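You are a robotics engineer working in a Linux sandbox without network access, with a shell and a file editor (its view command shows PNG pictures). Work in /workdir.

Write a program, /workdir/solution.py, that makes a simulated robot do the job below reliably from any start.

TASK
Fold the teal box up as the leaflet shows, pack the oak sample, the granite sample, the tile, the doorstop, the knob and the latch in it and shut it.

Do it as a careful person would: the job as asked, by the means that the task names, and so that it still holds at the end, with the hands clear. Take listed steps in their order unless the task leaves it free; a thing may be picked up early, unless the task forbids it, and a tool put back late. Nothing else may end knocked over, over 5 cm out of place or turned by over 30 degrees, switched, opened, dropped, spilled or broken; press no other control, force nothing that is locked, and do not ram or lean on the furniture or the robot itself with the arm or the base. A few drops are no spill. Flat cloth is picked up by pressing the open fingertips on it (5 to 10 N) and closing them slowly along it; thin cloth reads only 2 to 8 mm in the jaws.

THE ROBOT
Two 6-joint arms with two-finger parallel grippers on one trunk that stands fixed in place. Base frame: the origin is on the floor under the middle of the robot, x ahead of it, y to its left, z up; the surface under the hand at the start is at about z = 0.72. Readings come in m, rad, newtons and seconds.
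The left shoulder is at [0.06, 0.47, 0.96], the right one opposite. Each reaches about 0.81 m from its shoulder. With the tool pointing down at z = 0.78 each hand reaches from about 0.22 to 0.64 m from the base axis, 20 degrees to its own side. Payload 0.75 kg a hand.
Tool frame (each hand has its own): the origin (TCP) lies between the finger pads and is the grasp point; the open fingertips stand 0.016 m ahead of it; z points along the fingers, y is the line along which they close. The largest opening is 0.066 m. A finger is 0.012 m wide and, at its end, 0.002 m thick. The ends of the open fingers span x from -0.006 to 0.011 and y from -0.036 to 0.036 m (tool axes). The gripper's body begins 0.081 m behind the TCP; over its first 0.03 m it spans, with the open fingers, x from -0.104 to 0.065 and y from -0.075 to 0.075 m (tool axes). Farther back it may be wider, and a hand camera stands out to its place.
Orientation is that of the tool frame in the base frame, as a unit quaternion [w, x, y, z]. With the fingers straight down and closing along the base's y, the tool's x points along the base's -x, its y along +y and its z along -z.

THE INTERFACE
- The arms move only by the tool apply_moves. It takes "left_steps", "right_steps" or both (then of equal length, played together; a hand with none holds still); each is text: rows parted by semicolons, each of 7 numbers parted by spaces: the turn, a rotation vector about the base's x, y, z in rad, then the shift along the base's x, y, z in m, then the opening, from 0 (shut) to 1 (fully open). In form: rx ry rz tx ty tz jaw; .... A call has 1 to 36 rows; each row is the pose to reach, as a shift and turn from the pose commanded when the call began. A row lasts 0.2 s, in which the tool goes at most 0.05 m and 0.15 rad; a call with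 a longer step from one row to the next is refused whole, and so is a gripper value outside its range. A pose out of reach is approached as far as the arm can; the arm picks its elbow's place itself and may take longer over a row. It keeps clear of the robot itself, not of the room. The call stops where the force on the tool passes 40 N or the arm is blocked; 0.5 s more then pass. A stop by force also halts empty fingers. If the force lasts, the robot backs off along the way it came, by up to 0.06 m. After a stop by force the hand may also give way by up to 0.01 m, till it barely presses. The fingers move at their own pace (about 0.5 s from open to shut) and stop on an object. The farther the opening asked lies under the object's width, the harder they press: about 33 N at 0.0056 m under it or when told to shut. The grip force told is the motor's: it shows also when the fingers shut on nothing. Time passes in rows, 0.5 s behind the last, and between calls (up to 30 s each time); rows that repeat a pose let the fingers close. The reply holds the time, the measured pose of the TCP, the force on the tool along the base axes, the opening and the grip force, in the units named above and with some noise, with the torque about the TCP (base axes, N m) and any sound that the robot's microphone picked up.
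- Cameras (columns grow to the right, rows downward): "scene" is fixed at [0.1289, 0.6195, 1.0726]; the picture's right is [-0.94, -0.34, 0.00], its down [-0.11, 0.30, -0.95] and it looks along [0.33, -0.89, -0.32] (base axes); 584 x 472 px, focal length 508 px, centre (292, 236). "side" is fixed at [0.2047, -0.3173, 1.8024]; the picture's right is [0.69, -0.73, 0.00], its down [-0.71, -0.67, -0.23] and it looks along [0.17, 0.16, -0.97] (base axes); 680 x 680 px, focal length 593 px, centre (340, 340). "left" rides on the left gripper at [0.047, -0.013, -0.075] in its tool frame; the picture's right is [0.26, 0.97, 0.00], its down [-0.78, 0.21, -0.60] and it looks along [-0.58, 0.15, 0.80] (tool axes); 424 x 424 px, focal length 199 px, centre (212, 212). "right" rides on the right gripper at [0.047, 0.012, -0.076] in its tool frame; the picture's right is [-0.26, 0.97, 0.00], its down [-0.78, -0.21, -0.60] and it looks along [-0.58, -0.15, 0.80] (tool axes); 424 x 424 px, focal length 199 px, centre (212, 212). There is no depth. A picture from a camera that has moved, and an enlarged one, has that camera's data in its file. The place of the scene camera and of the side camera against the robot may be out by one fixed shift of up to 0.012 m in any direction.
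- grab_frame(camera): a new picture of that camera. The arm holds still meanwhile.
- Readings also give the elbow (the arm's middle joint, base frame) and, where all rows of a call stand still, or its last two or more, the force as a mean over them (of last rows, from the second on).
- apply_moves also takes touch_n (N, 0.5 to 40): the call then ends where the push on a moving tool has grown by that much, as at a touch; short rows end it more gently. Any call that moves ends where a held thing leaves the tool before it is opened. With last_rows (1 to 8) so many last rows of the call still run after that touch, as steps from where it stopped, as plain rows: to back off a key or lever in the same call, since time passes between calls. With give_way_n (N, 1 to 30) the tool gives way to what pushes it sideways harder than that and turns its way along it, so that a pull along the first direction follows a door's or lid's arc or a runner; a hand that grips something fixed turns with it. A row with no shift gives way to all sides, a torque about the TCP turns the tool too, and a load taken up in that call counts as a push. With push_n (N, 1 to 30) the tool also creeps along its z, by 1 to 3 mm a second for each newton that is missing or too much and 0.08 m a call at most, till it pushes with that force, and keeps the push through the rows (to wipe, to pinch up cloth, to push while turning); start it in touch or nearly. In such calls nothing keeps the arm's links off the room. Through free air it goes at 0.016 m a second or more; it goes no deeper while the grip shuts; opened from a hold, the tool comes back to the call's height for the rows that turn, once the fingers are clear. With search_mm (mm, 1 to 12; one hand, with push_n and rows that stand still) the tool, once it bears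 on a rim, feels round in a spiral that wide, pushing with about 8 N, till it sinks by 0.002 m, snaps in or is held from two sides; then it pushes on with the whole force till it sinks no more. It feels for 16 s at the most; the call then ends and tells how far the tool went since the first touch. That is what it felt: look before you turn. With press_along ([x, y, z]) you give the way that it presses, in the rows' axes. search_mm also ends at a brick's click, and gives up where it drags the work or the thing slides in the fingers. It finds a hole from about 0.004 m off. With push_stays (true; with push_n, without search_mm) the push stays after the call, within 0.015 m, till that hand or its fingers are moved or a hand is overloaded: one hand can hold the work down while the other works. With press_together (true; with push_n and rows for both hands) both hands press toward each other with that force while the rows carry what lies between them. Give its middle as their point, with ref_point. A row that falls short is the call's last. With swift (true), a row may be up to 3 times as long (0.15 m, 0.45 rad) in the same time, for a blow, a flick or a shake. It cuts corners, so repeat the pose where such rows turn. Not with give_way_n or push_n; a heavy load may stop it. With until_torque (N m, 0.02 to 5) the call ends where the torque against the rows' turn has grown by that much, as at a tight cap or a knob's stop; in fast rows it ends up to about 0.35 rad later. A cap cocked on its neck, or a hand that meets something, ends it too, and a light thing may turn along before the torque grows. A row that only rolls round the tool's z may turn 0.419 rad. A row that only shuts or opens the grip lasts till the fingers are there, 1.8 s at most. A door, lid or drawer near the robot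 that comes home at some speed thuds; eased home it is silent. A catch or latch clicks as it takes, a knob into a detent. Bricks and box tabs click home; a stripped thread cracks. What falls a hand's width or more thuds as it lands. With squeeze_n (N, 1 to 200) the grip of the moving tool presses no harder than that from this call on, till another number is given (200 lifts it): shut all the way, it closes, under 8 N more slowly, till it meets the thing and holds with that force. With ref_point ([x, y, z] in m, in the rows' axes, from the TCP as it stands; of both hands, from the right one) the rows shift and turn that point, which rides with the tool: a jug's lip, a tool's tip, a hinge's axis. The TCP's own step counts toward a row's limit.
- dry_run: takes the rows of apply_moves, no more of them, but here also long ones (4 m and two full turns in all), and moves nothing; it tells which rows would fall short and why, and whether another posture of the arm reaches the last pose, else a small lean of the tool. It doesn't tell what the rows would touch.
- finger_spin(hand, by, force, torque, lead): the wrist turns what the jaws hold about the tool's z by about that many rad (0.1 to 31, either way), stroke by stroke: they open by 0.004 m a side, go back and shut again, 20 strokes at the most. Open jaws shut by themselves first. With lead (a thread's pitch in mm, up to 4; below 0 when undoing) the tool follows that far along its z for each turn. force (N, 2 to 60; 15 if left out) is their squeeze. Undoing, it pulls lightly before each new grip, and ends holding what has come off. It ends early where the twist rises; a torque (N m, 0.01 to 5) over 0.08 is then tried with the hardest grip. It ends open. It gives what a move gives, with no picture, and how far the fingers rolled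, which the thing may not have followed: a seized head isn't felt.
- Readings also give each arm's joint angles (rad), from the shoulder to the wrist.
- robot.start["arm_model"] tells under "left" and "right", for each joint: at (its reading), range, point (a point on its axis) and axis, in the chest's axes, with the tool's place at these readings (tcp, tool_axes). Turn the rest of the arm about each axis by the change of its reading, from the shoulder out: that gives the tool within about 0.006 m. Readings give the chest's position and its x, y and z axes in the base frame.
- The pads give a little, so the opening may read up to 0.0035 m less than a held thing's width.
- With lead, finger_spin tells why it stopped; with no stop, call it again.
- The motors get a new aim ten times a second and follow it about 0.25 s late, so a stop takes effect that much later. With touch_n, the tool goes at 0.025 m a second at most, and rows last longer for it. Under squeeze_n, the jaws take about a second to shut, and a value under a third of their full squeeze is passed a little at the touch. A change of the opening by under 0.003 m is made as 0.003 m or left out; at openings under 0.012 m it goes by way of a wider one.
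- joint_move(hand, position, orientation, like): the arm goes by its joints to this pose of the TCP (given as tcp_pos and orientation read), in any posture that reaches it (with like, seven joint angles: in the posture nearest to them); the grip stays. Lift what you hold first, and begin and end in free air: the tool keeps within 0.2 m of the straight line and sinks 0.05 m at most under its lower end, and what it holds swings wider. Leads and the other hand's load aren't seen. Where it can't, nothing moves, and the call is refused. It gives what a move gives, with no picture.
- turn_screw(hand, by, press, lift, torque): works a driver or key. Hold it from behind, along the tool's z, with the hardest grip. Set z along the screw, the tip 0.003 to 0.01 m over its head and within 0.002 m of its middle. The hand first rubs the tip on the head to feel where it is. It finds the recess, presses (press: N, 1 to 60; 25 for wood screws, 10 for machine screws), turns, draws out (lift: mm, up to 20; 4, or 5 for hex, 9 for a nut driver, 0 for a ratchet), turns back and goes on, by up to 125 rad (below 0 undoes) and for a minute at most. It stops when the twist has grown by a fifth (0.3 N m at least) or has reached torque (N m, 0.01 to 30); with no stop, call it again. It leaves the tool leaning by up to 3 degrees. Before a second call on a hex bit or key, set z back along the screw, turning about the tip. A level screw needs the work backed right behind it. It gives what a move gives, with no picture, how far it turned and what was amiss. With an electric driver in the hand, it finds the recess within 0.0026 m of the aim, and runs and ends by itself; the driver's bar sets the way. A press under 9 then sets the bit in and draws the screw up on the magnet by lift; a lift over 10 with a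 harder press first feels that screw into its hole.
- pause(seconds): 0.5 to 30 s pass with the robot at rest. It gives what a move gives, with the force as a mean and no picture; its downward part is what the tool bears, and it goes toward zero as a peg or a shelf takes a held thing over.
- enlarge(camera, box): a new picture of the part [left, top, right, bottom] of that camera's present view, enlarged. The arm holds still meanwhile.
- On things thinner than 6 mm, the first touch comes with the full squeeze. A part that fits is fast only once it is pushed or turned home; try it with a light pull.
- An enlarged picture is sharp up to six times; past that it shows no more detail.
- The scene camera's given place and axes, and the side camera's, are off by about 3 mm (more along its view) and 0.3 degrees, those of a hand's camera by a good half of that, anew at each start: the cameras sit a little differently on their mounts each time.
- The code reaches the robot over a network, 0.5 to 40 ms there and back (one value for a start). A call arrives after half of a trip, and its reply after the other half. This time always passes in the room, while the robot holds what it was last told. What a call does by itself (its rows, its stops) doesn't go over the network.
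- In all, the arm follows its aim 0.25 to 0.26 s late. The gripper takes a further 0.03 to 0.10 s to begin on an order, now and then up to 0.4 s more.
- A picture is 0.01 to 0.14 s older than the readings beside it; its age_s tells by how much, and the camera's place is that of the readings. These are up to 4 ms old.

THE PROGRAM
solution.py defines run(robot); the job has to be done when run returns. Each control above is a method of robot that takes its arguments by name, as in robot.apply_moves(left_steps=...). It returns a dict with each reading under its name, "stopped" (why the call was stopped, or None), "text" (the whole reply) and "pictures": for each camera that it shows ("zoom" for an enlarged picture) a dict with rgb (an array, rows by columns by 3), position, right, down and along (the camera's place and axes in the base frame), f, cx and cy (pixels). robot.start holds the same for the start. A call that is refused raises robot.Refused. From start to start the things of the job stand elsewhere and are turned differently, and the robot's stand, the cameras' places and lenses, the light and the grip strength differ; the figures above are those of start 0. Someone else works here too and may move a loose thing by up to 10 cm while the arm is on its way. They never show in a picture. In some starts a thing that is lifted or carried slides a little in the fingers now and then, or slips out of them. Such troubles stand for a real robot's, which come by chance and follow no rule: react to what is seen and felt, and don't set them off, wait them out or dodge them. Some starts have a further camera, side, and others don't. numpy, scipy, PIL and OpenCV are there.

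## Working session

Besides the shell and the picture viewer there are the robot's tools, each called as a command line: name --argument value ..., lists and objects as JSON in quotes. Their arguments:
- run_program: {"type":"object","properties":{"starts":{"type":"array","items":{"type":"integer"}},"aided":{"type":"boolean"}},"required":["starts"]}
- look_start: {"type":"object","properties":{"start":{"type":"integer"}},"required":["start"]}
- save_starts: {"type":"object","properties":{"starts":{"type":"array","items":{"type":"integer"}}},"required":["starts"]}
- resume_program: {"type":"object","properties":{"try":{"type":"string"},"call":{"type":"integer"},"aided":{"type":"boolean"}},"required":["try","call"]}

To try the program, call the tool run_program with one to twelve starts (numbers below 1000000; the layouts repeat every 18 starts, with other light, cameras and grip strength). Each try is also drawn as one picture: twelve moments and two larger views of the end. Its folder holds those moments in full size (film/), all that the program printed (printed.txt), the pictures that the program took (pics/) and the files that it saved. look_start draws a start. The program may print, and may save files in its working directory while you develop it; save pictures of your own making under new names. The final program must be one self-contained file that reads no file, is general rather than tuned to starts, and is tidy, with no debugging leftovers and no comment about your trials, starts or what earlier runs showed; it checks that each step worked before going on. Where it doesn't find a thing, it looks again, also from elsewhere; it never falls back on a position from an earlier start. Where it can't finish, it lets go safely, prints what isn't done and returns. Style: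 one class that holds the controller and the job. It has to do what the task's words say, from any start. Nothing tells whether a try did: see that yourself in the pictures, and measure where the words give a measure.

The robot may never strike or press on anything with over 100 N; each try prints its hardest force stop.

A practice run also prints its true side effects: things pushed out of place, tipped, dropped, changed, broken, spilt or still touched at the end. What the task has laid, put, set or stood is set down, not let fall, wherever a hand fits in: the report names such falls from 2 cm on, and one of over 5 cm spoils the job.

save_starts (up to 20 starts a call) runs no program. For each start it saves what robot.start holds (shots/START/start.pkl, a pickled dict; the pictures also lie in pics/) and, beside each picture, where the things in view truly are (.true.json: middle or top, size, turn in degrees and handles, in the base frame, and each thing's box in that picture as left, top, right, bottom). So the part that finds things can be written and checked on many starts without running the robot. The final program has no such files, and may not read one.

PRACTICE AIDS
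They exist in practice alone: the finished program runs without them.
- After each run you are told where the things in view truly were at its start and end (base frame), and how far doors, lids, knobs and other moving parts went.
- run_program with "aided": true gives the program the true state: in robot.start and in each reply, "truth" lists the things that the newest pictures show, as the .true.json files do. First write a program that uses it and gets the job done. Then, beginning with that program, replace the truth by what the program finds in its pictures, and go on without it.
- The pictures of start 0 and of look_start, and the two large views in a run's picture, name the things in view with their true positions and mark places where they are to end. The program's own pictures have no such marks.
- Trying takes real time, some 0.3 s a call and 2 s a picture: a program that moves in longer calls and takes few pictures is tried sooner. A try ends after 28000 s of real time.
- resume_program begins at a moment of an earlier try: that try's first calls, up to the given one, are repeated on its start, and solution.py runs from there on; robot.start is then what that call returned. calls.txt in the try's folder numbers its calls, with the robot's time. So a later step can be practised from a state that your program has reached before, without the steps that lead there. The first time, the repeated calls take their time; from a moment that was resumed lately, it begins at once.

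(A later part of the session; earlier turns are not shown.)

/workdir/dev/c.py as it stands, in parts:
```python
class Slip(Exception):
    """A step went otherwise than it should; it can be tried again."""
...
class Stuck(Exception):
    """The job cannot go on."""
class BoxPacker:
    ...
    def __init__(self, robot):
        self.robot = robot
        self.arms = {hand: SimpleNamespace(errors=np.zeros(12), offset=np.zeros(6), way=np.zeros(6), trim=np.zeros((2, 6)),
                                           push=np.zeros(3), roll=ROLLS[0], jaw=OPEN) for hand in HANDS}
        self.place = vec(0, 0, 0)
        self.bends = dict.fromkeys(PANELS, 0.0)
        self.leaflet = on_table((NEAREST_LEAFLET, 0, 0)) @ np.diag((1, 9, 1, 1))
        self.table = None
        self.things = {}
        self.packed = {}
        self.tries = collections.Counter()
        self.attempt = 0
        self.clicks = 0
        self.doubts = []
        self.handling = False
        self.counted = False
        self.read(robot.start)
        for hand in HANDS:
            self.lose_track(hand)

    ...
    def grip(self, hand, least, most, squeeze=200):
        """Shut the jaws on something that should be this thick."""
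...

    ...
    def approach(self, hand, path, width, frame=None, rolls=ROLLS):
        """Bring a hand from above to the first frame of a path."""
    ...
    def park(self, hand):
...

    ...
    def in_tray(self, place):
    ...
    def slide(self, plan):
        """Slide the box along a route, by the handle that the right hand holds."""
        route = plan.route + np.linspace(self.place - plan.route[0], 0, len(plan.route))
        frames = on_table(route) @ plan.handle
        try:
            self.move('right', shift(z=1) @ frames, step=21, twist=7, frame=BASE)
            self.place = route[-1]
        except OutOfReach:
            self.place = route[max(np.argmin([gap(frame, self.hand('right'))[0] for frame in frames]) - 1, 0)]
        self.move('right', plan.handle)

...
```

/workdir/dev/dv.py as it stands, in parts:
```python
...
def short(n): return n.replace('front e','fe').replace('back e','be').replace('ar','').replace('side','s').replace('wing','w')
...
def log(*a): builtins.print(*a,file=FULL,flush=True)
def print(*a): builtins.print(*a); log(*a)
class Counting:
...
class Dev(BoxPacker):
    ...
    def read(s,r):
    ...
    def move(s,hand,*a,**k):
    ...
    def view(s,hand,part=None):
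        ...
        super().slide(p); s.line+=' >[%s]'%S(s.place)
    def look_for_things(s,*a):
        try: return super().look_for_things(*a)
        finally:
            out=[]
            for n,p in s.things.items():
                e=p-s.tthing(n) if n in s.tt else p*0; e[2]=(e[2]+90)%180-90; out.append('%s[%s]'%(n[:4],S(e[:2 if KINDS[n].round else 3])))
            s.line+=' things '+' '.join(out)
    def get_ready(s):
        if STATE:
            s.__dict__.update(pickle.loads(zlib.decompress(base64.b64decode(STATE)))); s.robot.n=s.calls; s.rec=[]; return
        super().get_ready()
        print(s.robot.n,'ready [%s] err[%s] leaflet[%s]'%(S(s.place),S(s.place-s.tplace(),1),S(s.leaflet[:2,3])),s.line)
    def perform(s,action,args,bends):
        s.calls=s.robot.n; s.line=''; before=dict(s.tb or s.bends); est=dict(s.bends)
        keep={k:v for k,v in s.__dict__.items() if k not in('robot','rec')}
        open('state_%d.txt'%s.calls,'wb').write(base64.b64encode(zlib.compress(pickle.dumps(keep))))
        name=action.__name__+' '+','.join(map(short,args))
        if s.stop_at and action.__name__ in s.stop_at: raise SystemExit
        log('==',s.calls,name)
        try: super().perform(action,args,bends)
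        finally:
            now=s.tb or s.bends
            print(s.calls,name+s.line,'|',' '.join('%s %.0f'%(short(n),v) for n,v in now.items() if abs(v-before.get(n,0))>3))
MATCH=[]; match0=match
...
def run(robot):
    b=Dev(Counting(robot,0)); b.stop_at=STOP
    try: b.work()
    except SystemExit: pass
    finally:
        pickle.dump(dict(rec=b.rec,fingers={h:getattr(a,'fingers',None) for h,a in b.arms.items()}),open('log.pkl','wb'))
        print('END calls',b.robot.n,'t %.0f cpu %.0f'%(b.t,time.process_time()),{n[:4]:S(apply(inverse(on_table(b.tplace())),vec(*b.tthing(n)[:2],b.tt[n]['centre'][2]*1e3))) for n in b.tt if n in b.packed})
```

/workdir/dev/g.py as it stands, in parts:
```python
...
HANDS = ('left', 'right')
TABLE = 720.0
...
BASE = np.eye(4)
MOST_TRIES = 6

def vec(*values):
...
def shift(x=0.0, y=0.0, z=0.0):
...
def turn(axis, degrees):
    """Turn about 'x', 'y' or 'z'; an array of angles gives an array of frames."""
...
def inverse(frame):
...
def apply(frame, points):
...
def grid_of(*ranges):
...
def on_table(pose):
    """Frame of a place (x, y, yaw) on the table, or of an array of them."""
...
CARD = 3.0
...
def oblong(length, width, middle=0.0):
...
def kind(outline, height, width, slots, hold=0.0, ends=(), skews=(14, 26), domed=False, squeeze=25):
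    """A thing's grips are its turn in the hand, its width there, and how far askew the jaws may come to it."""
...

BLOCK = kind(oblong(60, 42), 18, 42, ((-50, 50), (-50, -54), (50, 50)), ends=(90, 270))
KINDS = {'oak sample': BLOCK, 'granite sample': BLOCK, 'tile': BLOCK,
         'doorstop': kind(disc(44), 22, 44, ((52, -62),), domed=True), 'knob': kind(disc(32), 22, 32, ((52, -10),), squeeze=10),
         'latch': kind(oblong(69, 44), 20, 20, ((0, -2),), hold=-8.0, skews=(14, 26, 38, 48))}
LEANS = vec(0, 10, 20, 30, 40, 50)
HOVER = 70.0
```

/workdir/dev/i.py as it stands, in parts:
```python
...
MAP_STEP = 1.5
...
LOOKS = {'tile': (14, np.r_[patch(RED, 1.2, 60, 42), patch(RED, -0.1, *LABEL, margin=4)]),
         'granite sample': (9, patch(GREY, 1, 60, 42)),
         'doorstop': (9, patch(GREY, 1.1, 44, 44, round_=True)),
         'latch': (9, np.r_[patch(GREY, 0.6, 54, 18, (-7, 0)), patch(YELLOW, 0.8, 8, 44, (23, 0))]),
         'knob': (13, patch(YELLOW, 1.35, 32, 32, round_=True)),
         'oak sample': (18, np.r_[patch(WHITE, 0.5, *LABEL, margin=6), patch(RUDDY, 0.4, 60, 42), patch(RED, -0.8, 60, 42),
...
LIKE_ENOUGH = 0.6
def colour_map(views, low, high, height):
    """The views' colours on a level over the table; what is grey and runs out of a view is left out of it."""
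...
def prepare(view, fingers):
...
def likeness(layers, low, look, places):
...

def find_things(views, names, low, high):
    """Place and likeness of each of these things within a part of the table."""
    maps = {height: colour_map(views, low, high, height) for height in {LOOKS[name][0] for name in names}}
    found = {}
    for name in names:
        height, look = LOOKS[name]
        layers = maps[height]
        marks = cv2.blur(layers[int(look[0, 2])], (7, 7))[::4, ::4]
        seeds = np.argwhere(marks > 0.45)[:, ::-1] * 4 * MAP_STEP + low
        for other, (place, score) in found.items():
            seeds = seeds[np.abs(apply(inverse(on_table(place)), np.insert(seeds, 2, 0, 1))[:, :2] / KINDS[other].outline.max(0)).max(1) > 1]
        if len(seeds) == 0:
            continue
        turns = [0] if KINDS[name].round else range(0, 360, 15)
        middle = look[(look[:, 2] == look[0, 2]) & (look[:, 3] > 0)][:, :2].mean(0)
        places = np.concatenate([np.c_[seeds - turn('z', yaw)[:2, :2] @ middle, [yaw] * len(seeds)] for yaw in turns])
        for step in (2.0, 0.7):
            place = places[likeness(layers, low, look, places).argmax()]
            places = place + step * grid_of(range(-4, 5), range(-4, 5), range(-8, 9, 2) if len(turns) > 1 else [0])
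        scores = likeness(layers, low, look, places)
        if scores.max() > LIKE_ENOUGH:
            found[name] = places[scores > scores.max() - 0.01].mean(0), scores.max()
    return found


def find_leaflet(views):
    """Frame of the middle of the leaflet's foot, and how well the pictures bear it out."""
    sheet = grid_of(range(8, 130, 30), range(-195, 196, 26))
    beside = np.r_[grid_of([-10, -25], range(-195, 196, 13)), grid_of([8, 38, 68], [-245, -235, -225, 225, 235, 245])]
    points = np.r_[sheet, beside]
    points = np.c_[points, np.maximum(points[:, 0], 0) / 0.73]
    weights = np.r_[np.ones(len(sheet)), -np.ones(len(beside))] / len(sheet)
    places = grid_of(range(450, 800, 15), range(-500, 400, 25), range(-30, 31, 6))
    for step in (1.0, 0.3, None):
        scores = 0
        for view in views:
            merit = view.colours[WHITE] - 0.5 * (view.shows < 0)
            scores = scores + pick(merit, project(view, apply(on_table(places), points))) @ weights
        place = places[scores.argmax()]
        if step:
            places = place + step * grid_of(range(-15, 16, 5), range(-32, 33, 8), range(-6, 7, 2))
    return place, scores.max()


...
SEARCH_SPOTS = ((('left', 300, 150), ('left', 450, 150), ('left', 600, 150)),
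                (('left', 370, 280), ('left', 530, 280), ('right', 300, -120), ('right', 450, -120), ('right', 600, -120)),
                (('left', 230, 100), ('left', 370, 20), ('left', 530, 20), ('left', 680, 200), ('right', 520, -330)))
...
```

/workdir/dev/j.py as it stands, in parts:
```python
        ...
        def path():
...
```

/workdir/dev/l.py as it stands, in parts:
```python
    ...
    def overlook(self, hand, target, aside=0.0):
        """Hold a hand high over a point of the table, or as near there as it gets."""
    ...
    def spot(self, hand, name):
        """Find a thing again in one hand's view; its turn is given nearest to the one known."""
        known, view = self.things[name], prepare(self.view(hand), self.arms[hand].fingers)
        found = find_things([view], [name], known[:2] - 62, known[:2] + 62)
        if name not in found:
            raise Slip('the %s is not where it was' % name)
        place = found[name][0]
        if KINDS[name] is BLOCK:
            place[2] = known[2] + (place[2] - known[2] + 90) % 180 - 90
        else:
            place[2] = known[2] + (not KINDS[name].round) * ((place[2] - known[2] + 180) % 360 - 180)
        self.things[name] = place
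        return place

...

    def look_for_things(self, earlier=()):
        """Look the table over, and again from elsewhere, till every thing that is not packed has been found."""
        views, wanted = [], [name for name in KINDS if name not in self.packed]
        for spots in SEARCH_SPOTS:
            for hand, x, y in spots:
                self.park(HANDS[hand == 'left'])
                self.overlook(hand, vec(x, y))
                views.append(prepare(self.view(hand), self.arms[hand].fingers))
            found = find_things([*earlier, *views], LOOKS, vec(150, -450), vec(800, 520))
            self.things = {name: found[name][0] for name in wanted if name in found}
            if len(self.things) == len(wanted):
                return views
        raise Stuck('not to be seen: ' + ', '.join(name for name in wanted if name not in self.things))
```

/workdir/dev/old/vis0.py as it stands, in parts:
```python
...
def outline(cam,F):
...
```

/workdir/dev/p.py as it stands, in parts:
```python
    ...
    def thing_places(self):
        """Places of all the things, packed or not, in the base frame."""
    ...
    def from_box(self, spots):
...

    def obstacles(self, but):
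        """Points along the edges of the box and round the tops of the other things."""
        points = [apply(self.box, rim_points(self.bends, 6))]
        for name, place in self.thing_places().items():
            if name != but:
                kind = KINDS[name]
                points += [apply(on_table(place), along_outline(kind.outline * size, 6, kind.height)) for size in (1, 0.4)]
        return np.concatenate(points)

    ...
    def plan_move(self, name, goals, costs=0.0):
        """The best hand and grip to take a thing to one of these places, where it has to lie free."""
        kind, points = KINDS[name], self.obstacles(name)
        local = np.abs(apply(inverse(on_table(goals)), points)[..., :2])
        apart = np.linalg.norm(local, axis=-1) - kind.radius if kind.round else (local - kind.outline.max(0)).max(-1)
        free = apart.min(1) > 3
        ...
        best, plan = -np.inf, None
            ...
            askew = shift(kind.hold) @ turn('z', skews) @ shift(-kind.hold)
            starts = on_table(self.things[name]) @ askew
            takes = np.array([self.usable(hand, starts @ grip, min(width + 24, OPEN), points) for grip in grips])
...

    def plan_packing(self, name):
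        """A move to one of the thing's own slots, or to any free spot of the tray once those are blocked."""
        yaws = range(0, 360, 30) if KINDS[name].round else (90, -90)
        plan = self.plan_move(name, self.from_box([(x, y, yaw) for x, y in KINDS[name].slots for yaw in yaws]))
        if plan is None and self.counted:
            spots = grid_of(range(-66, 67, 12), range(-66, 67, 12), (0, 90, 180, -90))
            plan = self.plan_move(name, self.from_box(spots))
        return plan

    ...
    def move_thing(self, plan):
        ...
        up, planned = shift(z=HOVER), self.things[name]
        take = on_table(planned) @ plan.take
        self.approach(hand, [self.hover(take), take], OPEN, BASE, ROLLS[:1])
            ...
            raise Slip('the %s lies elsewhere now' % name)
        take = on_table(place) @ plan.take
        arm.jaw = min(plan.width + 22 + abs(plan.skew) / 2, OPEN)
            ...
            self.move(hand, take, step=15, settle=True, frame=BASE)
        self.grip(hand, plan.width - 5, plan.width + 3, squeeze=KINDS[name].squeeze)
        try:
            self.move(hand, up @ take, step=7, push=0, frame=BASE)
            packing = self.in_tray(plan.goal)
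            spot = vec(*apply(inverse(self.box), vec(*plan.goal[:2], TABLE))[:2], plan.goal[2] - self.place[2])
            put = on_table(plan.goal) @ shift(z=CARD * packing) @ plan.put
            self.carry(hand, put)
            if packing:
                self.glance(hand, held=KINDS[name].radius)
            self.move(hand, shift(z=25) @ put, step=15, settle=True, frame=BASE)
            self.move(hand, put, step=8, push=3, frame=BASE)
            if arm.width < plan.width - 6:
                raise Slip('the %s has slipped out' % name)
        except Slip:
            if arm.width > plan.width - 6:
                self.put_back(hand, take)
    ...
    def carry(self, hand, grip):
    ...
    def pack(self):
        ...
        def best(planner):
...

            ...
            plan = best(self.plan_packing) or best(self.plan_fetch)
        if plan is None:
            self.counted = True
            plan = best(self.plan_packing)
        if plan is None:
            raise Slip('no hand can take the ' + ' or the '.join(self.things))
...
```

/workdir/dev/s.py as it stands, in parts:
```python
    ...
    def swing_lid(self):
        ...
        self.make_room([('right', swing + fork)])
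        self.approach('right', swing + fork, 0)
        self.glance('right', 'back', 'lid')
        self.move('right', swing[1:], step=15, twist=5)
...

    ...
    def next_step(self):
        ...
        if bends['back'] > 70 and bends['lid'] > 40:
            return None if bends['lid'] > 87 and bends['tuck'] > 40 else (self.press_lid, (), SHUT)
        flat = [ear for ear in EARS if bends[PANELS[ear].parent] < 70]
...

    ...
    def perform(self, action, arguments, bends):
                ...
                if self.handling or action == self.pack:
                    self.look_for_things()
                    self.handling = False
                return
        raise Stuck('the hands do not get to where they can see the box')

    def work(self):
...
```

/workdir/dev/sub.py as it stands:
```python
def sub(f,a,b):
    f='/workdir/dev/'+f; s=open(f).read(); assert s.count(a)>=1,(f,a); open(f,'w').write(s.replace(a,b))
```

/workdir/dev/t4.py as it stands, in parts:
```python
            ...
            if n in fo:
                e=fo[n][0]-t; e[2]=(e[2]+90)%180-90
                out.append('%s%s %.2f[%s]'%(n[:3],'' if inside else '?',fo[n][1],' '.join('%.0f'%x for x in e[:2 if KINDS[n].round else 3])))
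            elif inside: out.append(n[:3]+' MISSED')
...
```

```bash
cd /workdir/dev && cat t2.py | head -20 && python3 - <<'EOF'
from sub import sub
# greedy matching
s=open('w.py').read()
a=s.index('def find_things('); b=s.index('def find_leaflet(')
s=s[:a]+'''def covered(points, things):
    """Which points of the table lie under one of these things."""
    under = np.zeros(len(points), bool)
    for name, place in things.items():
        local = apply(inverse(on_table(place)), np.insert(points, 2, 0, 1))[:, :2]
        under |= np.abs(local / KINDS[name].outline.max(0)).max(1) < 1
    return under


def best_match(name, layers, low, others):
    """Likeness and place of what looks most like a thing, beside the others that have been found."""
    look = LOOKS[name][1]
    marks = cv2.blur(layers[int(look[0, 2])], (7, 7))[::4, ::4]
    seeds = np.argwhere(marks > 0.45)[:, ::-1] * 4 * MAP_STEP + low
    seeds = seeds[~covered(seeds, others)]
    if len(seeds) == 0:
        return 0.0, vec(0, 0, 0)
    turns = [0] if KINDS[name].round else range(0, 360, 15)
    middle = look[(look[:, 2] == look[0, 2]) & (look[:, 3] > 0)][:, :2].mean(0)
    places = np.concatenate([np.c_[seeds - turn('z', yaw)[:2, :2] @ middle, [yaw] * len(seeds)] for yaw in turns])
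    for step in (2.0, 0.7):
        place = places[likeness(layers, low, look, places).argmax()]
        places = place + step * grid_of(range(-4, 5), range(-4, 5), range(-8, 9, 2) if len(turns) > 1 else [0])
    scores = likeness(layers, low, look, places)
    return scores.max(), places[scores > scores.max() - 0.01].mean(0)


def find_things(views, names, low, high):
    """Places of those of these things that are seen within a part of the table; the best matches are taken first."""
    maps = {height: colour_map(views, low, high, height) for height in {LOOKS[name][0] for name in names}}
    found, matches = {}, {name: best_match(name, maps[LOOKS[name][0]], low, {}) for name in names}
    while matches and max(score for score, _ in matches.values()) > LIKE_ENOUGH:
        name = max(matches, key=lambda name: matches[name][0])
        found[name] = matches.pop(name)[1]
        for other, (_, place) in matches.items():
            if covered(place[None, :2], found)[0]:
                matches[other] = best_match(other, maps[LOOKS[other][0]], low, found)
    return found


'''+s[b:]
open('w.py','w').write(s)
sub('l.py',"place = found[name][0]\n","place = found[name]\n")
s=open('l.py').read()
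a=s.index('    def look_for_things(')
s=s[:a]+'''    def look_for_things(self, earlier=()):
        """Look the tray and the table over, and again from elsewhere, till every thing has been found."""
        x, y, _ = self.place
        views, tray = [], [(('right', x - 40, y), ('right', x + 60, y))] * self.locked
        for spots in (*tray, *SEARCH_SPOTS):
            for hand, *target in spots:
                self.park(HANDS[hand == 'left'])
                self.overlook(hand, vec(*target))
                views.append(prepare(self.view(hand), self.arms[hand].fingers))
            found = find_things([*earlier, *views], LOOKS, vec(150, min(y - 130, -450)), vec(800, 520))
            if len(found) == len(KINDS):
                break
        for name, place in found.items():
            self.note_place(name, place)
        missing = [name for name in KINDS if name not in found and name not in self.packed]
        if missing:
            raise Stuck('not to be seen: ' + ', '.join(missing))
        return views
'''
open('l.py','w').write(s)
sub('g.py',"""BLOCK = kind(oblong(60, 42), 18, 42, ((-50, 50), (-50, -54), (50, 50)), ends=(90, 270))""","""BLOCK = kind(oblong(60, 42), 18, 42, ((-50, 40), (-50, -48), (50, 42)), ends=(90, 270))""")
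sub('g.py',"((52, -10),)","((52, -14),)")
sub('g.py',"MOST_TRIES = 6","MOST_TRIES = 8")
sub('g.py',"HOVER = 70.0\n",'''HOVER = 70.0


def stowed(name, spots):
    """Whether a thing at these spots of the box lies in the tray, clear of where the lid's flaps come down."""
    x, y, _ = np.moveaxis(apply(on_table(spots), np.insert(KINDS[name].outline, 2, 0, 1)), -1, 0)
    return np.all((np.abs(x) < 85) & (y < 85) & (y > -105), axis=-1)
''')
sub('c.py',"        self.counted = False\n","")
sub('c.py',"""        try:
            self.move('right', shift(z=1) @ frames, step=21, twist=7, frame=BASE)""","""        step, twist = (10, 3) if self.packed else (21, 7)
        try:
            self.move('right', shift(z=1) @ frames, step=step, twist=twist, frame=BASE)""")
sub('p.py','''    def obstacles(self, but):''','''    def note_place(self, name, place):
        """Keep a thing's place: in the box's frame if it lies packed, else in the base frame."""
        spot = vec(*apply(inverse(self.box), vec(*place[:2], TABLE))[:2], place[2] - self.place[2])
        self.things.pop(name, None)
        self.packed.pop(name, None)
        if self.locked and stowed(name, spot):
            self.packed[name] = spot
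        else:
            self.things[name] = place

    def lying(self, place):
        """Frame of a thing that lies on the table, or on the tray's floor."""
        return on_table(place) @ shift(z=CARD * self.in_tray(place))

    def obstacles(self, but):''')
sub('p.py',"starts = on_table(self.things[name]) @ askew","starts = self.lying(self.things[name]) @ askew")
sub('p.py','''        """A move to one of the thing's own slots, or to any free spot of the tray once those are blocked."""''','''        """A move to one of the thing's own slots or, where that keeps failing, to any free spot of the tray."""''')
sub('p.py','''        if plan is None and self.counted:
            spots = grid_of(range(-66, 67, 12), range(-66, 67, 12), (0, 90, 180, -90))
            plan = self.plan_move(name, self.from_box(spots))''','''        if plan is None and self.attempt > 1:
            spots = grid_of(range(-60, 61, 12), range(-72, 61, 12), (0, 90, 180, -90))
            plan = self.plan_move(name, self.from_box(spots[stowed(name, spots)]))''')
sub('p.py',"take = on_table(planned) @ plan.take","take = self.lying(planned) @ plan.take")
sub('p.py',"take = on_table(place) @ plan.take","take, put = self.lying(place) @ plan.take, self.lying(plan.goal) @ plan.put")
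sub('p.py','''        self.grip(hand, plan.width - 5, plan.width + 3, squeeze=KINDS[name].squeeze)
''','''        self.grip(hand, 12, plan.width + 3, squeeze=KINDS[name].squeeze)
''')
sub('p.py','''            packing = self.in_tray(plan.goal)
            spot = vec(*apply(inverse(self.box), vec(*plan.goal[:2], TABLE))[:2], plan.goal[2] - self.place[2])
            put = on_table(plan.goal) @ shift(z=CARD * packing) @ plan.put
            self.carry(hand, put)
            if packing:
''','''            self.carry(hand, put)
            if self.in_tray(plan.goal):
''')
sub('p.py',"if arm.width < plan.width - 6:","if arm.width < 10:")
sub('p.py',"if arm.width > plan.width - 6:","if arm.width > 10:")
sub('p.py','''        if packing:
            self.packed[name] = spot
            del self.things[name]
        else:
            self.things[name] = plan.goal
''','''        self.note_place(name, plan.goal)
''')
sub('p.py','''        if plan is None:
            self.counted = True
            plan = best(self.plan_packing)
''','')
sub('s.py','''        self.approach('right', swing + fork, 0)
''','''        self.look_for_things()
        if self.things:
            raise Slip('the lid would not clear the ' + ' and the '.join(self.things))
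        self.approach('right', swing + fork, 0)
''')
sub('s.py',"return None if bends['lid'] > 87 and bends['tuck'] > 40 else","shut = bends['back'] + bends['lid'] > 177 and bends['tuck'] > 40\n            return None if shut else")
# dev output
sub('dv.py',"def print(*a): builtins.print(*a); log(*a)","STEPS=open('steps.txt','w')\ndef step(*a): builtins.print(*a,file=STEPS,flush=True); log(*a)\ndef print(*a): builtins.print(NOW[0],*a); step(*a)\nNOW=[0]")
sub('dv.py',"print(s.robot.n,'ready","step(s.robot.n,'ready")
sub('dv.py',"print(s.calls,name+s.line","step(s.calls,name+s.line")
sub('dv.py',"s.calls=s.robot.n; s.line=''","s.calls=NOW[0]=s.robot.n; s.line=''")
sub('dv.py',"            for n,p in s.things.items():\n                e=","            for n,p in s.thing_places().items():\n                e=")
sub('dv.py',"if n in b.packed})","if n in b.packed},' '.join('%s %.0f'%(short(n),b.tb.get(n,0)) for n in('front','back','lid','tuck','wing+','wing-')))")
EOF
sed -i 's/fo\[n\]\[0\]/fo[n]/; s/fo\[n\]\[1\]/0/' t4.py; python3 t4.py 058_start3 | grep -E "MISS|\?|\[-?[0-9]{2,3} -?[0-9]{2}"; ./dry
```

```text
import sys; A=sys.argv[1:]; sys.argv=sys.argv[:1]
exec(open('/workdir/dev/fake.py').read())
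import cv2
ims=[]
for st in map(int,A):
    d=Dry(Fake(st)); d.st=st; d.get_ready(); start=d.place.copy(); d.bends.update({'side+':82,'side-':82,'front':42,'rim':54,**dict.fromkeys(EARS,90)})
    tips = shift(0, -42, CARD) @ turn('x', 28) @ DOWN; hold=[shift(z=60) @ tips, tips]
    places = grid_of(range(270, 561, 10), range(-480, 61, 20), range(-56, 57, 8))
    im=np.full((620,400,3),255,'u1'); P=lambda p:(int((p[0]-100)*.55),int((450-p[1])*.55))
    g=grid_of(range(100,820,6),range(-680,450,6))
    for p in g[d.within_table(g)>0]: cv2.circle(im,P(p),2,(235,220,190),-1)
    for aside,col,dx in((0,(0,150,0),0),(15,(0,0,255),3),(30,(200,0,200),6)):
        r=d.room_for(places,[('left',[d.astride(aside,*k[:4]) for k in ROLLING]),('right',hold)])
        print(st,aside,'best',places[r.argmax()],r.max().round(),'n>5',(r>5).sum())
        for p in places[r>5]: cv2.circle(im,P(p+(0,dx*2,0)),1,col,-1)
    for n,p in d.things.items(): cv2.circle(im,P(p),int(KINDS[n].radius*.55),(200,0,0),1)
    for p in apply(on_table(start),rim_points({},8)): cv2.circle(im,P(p),1,(0,130,130),-1)
    cv2.line(im,P(apply(d.leaflet,vec(0,-215,0))),P(apply(d.leaflet,vec(0,215,0))),(0,0,0),2); cv2.line(im,P((180,450)),P((180,-680)),(99,99,99),1); cv2.putText(im,str(st),(3,14),0,.5,(0,0,0),1)
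    ims.append(im)
from PIL import Image; Image.fromarray(np.hstack(ims)).save('/tmp/a.png')
0 slides 7 til:l FETCH doo:l FETCH calls 401 rows 2977 14s
1 slides 8 kno:l FETCH doo:l FETCH oak:l FETCH calls 420 rows 2997 13s
2 slides 11 oak:l FETCH til:l FETCH lat:l FETCH pack[34,-4,8]!5 bendWw+[40,-20,0]!5 calls 454 rows 3166 11s
3 slides 9 calls 393 rows 2737 9s
4 slides 8 stanSs+!3 stanSs-[40,-64,56]!7 gra:l FETCH lat:l FETCH bendWw+[40,-22,0]!5 calls 421 rows 3060 13s
5 slides 8 calls 382 rows 2704 8s
6 slides 8 calls 385 rows 2774 10s
7 slides 9 calls 397 rows 2754 10s
8 slides 8 calls 395 rows 2826 8s
9 slides 7 oak:l FETCH doo:l FETCH calls 401 rows 2908 9s
10 slides 10 oak:l FETCH calls 423 rows 3149 16s
11 slides 8 lat:l FETCH oak:l FETCH doo:l FETCH calls 430 rows 3101 13s
12 slides 8 raisSf-[46,-60,24]!6 calls 389 rows 2918 9s
13 slides 8 calls 394 rows 2803 8s
14 slides 10 calls 404 rows 2832 10s
15 slides 9 til:r FETCH lat:r FETCH til:l FETCH lat:l FETCH doo:l FETCH calls 460 rows 3347 12s
16 slides 8 calls 385 rows 2897 9s
17 slides 7 doo:l FETCH oak:l FETCH calls 403 rows 2947 15sTraceback (most recent call last):
  File "<stdin>", line 4, in <module>
ValueError: substring not found
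Traceback (most recent call last):
  File "/workdir/dev/t4.py", line 12, in <module>
    e=fo[n]-t; e[2]=(e[2]+90)%180-90
      ~~~~~^~
ValueError: setting an array element with a sequence. The requested array has an inhomogeneous shape after 1 dimensions. The detected shape was (2,) + inhomogeneous part.
```

```bash
cd /workdir/dev && grep -n "def find_things\|def find_leaflet" *.py; ls -t /tmp/bash_jobs.$UID | head -3; d=$(ls -td /tmp/bash_jobs.$UID/* | sed -n 2p); ls $d; grep -l "def covered" -r /tmp/bash_jobs.$UID 2>/dev/null | head
```

```text
i.py:81:def find_things(views, names, low, high):
i.py:106:def find_leaflet(views):
ebb16e7ee1d7
c.py
cal.py
cal2.py
cal3.py
dry
dv.py
fake.py
fl
g.py
i.py
j.py
l.py
last
lay.py
layouts.pkl
mk
mont.py
o.py
old
p.py
r.py
s.py
show.py
sub.py
t1.py
t2.py
t3.py
t4.py
v.py
w.py
ws.py
x_probe.py
x_slip.py
```

```bash
cd /workdir/dev && cat > /tmp/e1.py <<'EOF'
import sys; sys.path.insert(0,'.')
from sub import sub
s=open('i.py').read()
a=s.index('def find_things('); b=s.index('def find_leaflet(')
s=s[:a]+'''def covered(points, things):
    """Which points of the table lie under one of these things."""
    under = np.zeros(len(points), bool)
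    for name, place in things.items():
        local = apply(inverse(on_table(place)), np.insert(points, 2, 0, 1))[:, :2]
        under |= np.abs(local / KINDS[name].outline.max(0)).max(1) < 1
    return under


def best_match(name, layers, low, others):
    """Likeness and place of what looks most like a thing, beside the others that have been found."""
    look = LOOKS[name][1]
    marks = cv2.blur(layers[int(look[0, 2])], (7, 7))[::4, ::4]
    seeds = np.argwhere(marks > 0.45)[:, ::-1] * 4 * MAP_STEP + low
    seeds = seeds[~covered(seeds, others)]
    if len(seeds) == 0:
        return 0.0, vec(0, 0, 0)
    turns = [0] if KINDS[name].round else range(0, 360, 15)
    middle = look[(look[:, 2] == look[0, 2]) & (look[:, 3] > 0)][:, :2].mean(0)
    places = np.concatenate([np.c_[seeds - turn('z', yaw)[:2, :2] @ middle, [yaw] * len(seeds)] for yaw in turns])
    for step in (2.0, 0.7):
        place = places[likeness(layers, low, look, places).argmax()]
        places = place + step * grid_of(range(-4, 5), range(-4, 5), range(-8, 9, 2) if len(turns) > 1 else [0])
    scores = likeness(layers, low, look, places)
    return scores.max(), places[scores > scores.max() - 0.01].mean(0)


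def find_things(views, names, low, high):
    """Places of those of these things that are seen within a part of the table; the best matches are taken first."""
    maps = {height: colour_map(views, low, high, height) for height in {LOOKS[name][0] for name in names}}
    found, matches = {}, {name: best_match(name, maps[LOOKS[name][0]], low, {}) for name in names}
    while matches and max(score for score, _ in matches.values()) > LIKE_ENOUGH:
        name = max(matches, key=lambda name: matches[name][0])
        found[name] = matches.pop(name)[1]
        for other, (_, place) in matches.items():
            if covered(place[None, :2], found)[0]:
                matches[other] = best_match(other, maps[LOOKS[other][0]], low, found)
    return found


'''+s[b:]
open('i.py','w').write(s)
sub('l.py',"place = found[name][0]\n","place = found[name]\n")
s=open('l.py').read()
a=s.index('    def look_for_things(')
s=s[:a]+'''    def look_for_things(self, earlier=()):
        """Look the tray and the table over, and again from elsewhere, till every thing has been found."""
        x, y, _ = self.place
        views, tray = [], [(('right', x - 40, y), ('right', x + 60, y))] * int(self.locked)
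        for spots in (*tray, *SEARCH_SPOTS):
            for hand, *target in spots:
                self.park(HANDS[hand == 'left'])
                self.overlook(hand, vec(*target))
                views.append(prepare(self.view(hand), self.arms[hand].fingers))
            found = find_things([*earlier, *views], LOOKS, vec(150, min(y - 130, -450)), vec(800, 520))
            if len(found) == len(KINDS):
                break
        for name, place in found.items():
            self.note_place(name, place)
        missing = [name for name in KINDS if name not in found and name not in self.packed]
        if missing:
            raise Stuck('not to be seen: ' + ', '.join(missing))
        return views
'''
open('l.py','w').write(s)
sub('g.py',"""((-50, 50), (-50, -54), (50, 50))""","""((-50, 40), (-50, -48), (50, 42))""")
sub('g.py',"((52, -10),)","((52, -14),)")
sub('g.py',"MOST_TRIES = 6","MOST_TRIES = 8")
sub('g.py',"HOVER = 70.0\n",'''HOVER = 70.0


def stowed(name, spots):
    """Whether a thing at these spots of the box lies in the tray, clear of where the lid's flaps come down."""
    x, y, _ = np.moveaxis(apply(on_table(spots), np.insert(KINDS[name].outline, 2, 0, 1)), -1, 0)
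    return np.all((np.abs(x) < 85) & (y < 85) & (y > -105), axis=-1)
''')
sub('c.py',"        self.counted = False\n","")
sub('c.py',"""        try:
            self.move('right', shift(z=1) @ frames, step=21, twist=7, frame=BASE)""","""        step, twist = (10, 3) if self.packed else (21, 7)
        try:
            self.move('right', shift(z=1) @ frames, step=step, twist=twist, frame=BASE)""")
sub('p.py','''    def obstacles(self, but):''','''    def note_place(self, name, place):
        """Keep a thing's place: in the box's frame if it lies packed, else in the base frame."""
        spot = vec(*apply(inverse(self.box), vec(*place[:2], TABLE))[:2], place[2] - self.place[2])
        self.things.pop(name, None)
        self.packed.pop(name, None)
        if self.locked and stowed(name, spot):
            self.packed[name] = spot
        else:
            self.things[name] = place

    def lying(self, place):
        """Frame of a thing that lies on the table, or on the tray's floor."""
        return on_table(place) @ shift(z=CARD * self.in_tray(place))

    def obstacles(self, but):''')
sub('p.py',"starts = on_table(self.things[name]) @ askew","starts = self.lying(self.things[name]) @ askew")
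sub('p.py','''or to any free spot of the tray once those are blocked."""''','''or, where that keeps failing, to any free spot of the tray."""''')
sub('p.py','''        if plan is None and self.counted:
            spots = grid_of(range(-66, 67, 12), range(-66, 67, 12), (0, 90, 180, -90))
            plan = self.plan_move(name, self.from_box(spots))''','''        if plan is None and self.attempt > 1:
            spots = grid_of(range(-60, 61, 12), range(-72, 61, 12), (0, 90, 180, -90))
            plan = self.plan_move(name, self.from_box(spots[stowed(name, spots)]))''')
sub('p.py',"take = on_table(planned) @ plan.take","take = self.lying(planned) @ plan.take")
sub('p.py',"take = on_table(place) @ plan.take","take, put = self.lying(place) @ plan.take, self.lying(plan.goal) @ plan.put")
sub('p.py','self.grip(hand, plan.width - 5, plan.width + 3,','self.grip(hand, 12, plan.width + 3,')
sub('p.py','''            packing = self.in_tray(plan.goal)
            spot = vec(*apply(inverse(self.box), vec(*plan.goal[:2], TABLE))[:2], plan.goal[2] - self.place[2])
            put = on_table(plan.goal) @ shift(z=CARD * packing) @ plan.put
            self.carry(hand, put)
            if packing:
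''','''            self.carry(hand, put)
            if self.in_tray(plan.goal):
''')
sub('p.py',"if arm.width < plan.width - 6:","if arm.width < 10:")
sub('p.py',"if arm.width > plan.width - 6:","if arm.width > 10:")
sub('p.py','''        if packing:
            self.packed[name] = spot
            del self.things[name]
        else:
            self.things[name] = plan.goal
''','''        self.note_place(name, plan.goal)
''')
sub('p.py','''        if plan is None:
            self.counted = True
            plan = best(self.plan_packing)
''','')
sub('s.py','''        self.approach('right', swing + fork, 0)
''','''        self.look_for_things()
        if self.things:
            raise Slip('the lid would not clear the ' + ' and the '.join(self.things))
        self.approach('right', swing + fork, 0)
''')
sub('s.py',"return None if bends['lid'] > 87 and bends['tuck'] > 40 else","shut = bends['back'] + bends['lid'] > 177 and bends['tuck'] > 40\n            return None if shut else")
sub('dv.py',"def print(*a): builtins.print(*a); log(*a)","STEPS=open('steps.txt','w')\ndef step(*a): builtins.print(*a,file=STEPS,flush=True); log(*a)\ndef print(*a): builtins.print(NOW[0],*a); step(*a)\nNOW=[0]")
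sub('dv.py',"print(s.robot.n,'ready","step(s.robot.n,'ready")
sub('dv.py',"print(s.calls,name+s.line","step(s.calls,name+s.line")
sub('dv.py',"s.calls=s.robot.n; s.line=''","s.calls=NOW[0]=s.robot.n; s.line=''")
sub('dv.py',"            for n,p in s.things.items():\n                e=","            for n,p in s.thing_places().items():\n                e=")
sub('dv.py',"if n in b.packed})","if n in b.packed},' '.join('%s %.0f'%(short(n),b.tb.get(n,0)) for n in('front','back','lid','tuck','wing+','wing-')))")
EOF
python3 /tmp/e1.py && python3 t4.py 058_start3 | grep -E "MISS|\?|\[-?[0-9]{2,3} -?[0-9]{2}"; ./dry; ./mk dev "" 060 578
```

```text
058_start3 702 oak 0.00[-6 -0 0] gra MISSED til 0.00[-9 -1 1] doo 0.00[-6 -2] kno 0.00[-6 -1] lat 0.00[-6 -2 -2]
058_start3 771 oak 0.00[-6 -0 1] gra MISSED til 0.00[-9 -2 1] doo 0.00[-7 -1] kno 0.00[-7 0] lat 0.00[-6 0 -1]
058_start3 851 oak 0.00[-21 -111 -1] gra 0.00[-9 1 0] til 0.00[-8 -2 2] doo 0.00[-6 -1] kno 0.00[-8 -0] lat 0.00[-6 -1 -1]
0 slides 7 til:l FETCH doo:l FETCH calls 399 rows 2933 16s
1 slides 8 kno:l FETCH doo:l FETCH oak:l FETCH calls 421 rows 3036 16s
2 slides 11 oak:l FETCH til:l FETCH lat:l FETCH pack[34,-4,8]!5 bendWw+[40,-20,0]!5 calls 454 rows 3182 13s
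3 slides 9 calls 393 rows 2719 10s
4 slides 8 stanSs+!3 stanSs-[40,-64,56]!7 gra:l FETCH lat:l FETCH oak:r LONG calls 423 rows 3125 14s
5 slides 8 gra:l LONG calls 382 rows 2716 9s
6 slides 8 calls 385 rows 2765 10s
7 slides 9 gra:l LONG til:l LONG calls 395 rows 2768 10s
8 slides 8 calls 396 rows 2839 8s
9 slides 7 oak:l FETCH doo:l FETCH calls 401 rows 2930 10s
10 slides 8 calls 387 rows 2936 8s
11 slides 8 lat:l FETCH oak:l FETCH doo:l FETCH gra:r FETCH calls 444 rows 3230 15s
12 slides 8 raisSf-[46,-60,24]!6 til:l LONG oak:r LONG calls 388 rows 2886 10s
13 slides 8 calls 395 rows 2849 8s
14 slides 9 til:l LONG calls 393 rows 2763 10s
15 slides 9 til:r FETCH lat:r FETCH til:l FETCH lat:l FETCH doo:l FETCH gra:l LONG calls 460 rows 3343 13s
16 slides 8 gra:l FETCH gra:l LONG calls 397 rows 2978 9s
17 slides 7 doo:l FETCH oak:l FETCH calls 403 rows 2942 14s
```

```bash
cd /workdir/dev && python3 - <<'EOF'
from sub import sub
s=open('i.py').read()
a=s.index('    found, matches = {}, {name'); b=s.index('def find_leaflet(')
s=s[:a]+'''    found = {}
    for _ in names:
        matches = {name: best_match(name, maps[LOOKS[name][0]], low, found) for name in names if name not in found}
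        name = max(matches, key=lambda name: matches[name][0])
        if matches[name][0] < LIKE_ENOUGH:
            break
        found[name] = matches[name][1]
    return found


'''+s[b:]
a=s.index('def covered('); b=s.index('def best_match(')
s=s[:a]+s[b:]
s=s.replace('''    seeds = seeds[~covered(seeds, others)]
''','''    for other, place in others.items():
        local = apply(inverse(on_table(place)), np.insert(seeds, 2, 0, 1))[:, :2]
        seeds = seeds[np.abs(local / KINDS[other].outline.max(0)).max(1) > 1]
''')
open('i.py','w').write(s)
sub('g.py',"((-50, 40), (-50, -48), (50, 42))","((-50, 44), (-50, -56), (50, 44))")
sub('g.py',"((0, -2),)","((0, -6),)")
EOF
time python3 t4.py 058_start3 | grep -E "MISS|\?|\[-?[0-9]{2,3} -?[0-9]{2}"; ./dry | grep -E "LONG|FAIL|!|Err"; ./mk dev "" 060 578
```

```text
058_start3 702 oak 0.00[-6 -0 0] gra MISSED til 0.00[-9 -1 1] doo 0.00[-6 -2] kno 0.00[-6 -1] lat 0.00[-6 -2 -2]
058_start3 771 oak 0.00[-6 -0 1] gra MISSED til 0.00[-9 -2 1] doo 0.00[-7 -1] kno 0.00[-7 0] lat 0.00[-6 0 -1]
2 slides 11 oak:l FETCH til:l FETCH lat:l FETCH pack[34,-4,8]!5 bendWw+[40,-20,0]!5 calls 455 rows 3248 12s
4 slides 8 stanSs+!3 stanSs-[40,-64,56]!7 gra:l FETCH lat:l FETCH bendWw+[40,-22,0]!5 calls 422 rows 3129 14s
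10 slides 10 oak:l LONG calls 408 rows 2995 18s
12 slides 8 raisSf-[46,-60,24]!6 calls 385 rows 2751 10s
15 slides 9 til:r FETCH lat:r FETCH til:l FETCH lat:l FETCH doo:l FETCH gra:l LONG calls 459 rows 3329 13s
real	0m23.450s
user	0m42.974s
sys	0m1.492s
```

```bash
cd /workdir/dev && ./mk dev
```

```text
(no output)
```

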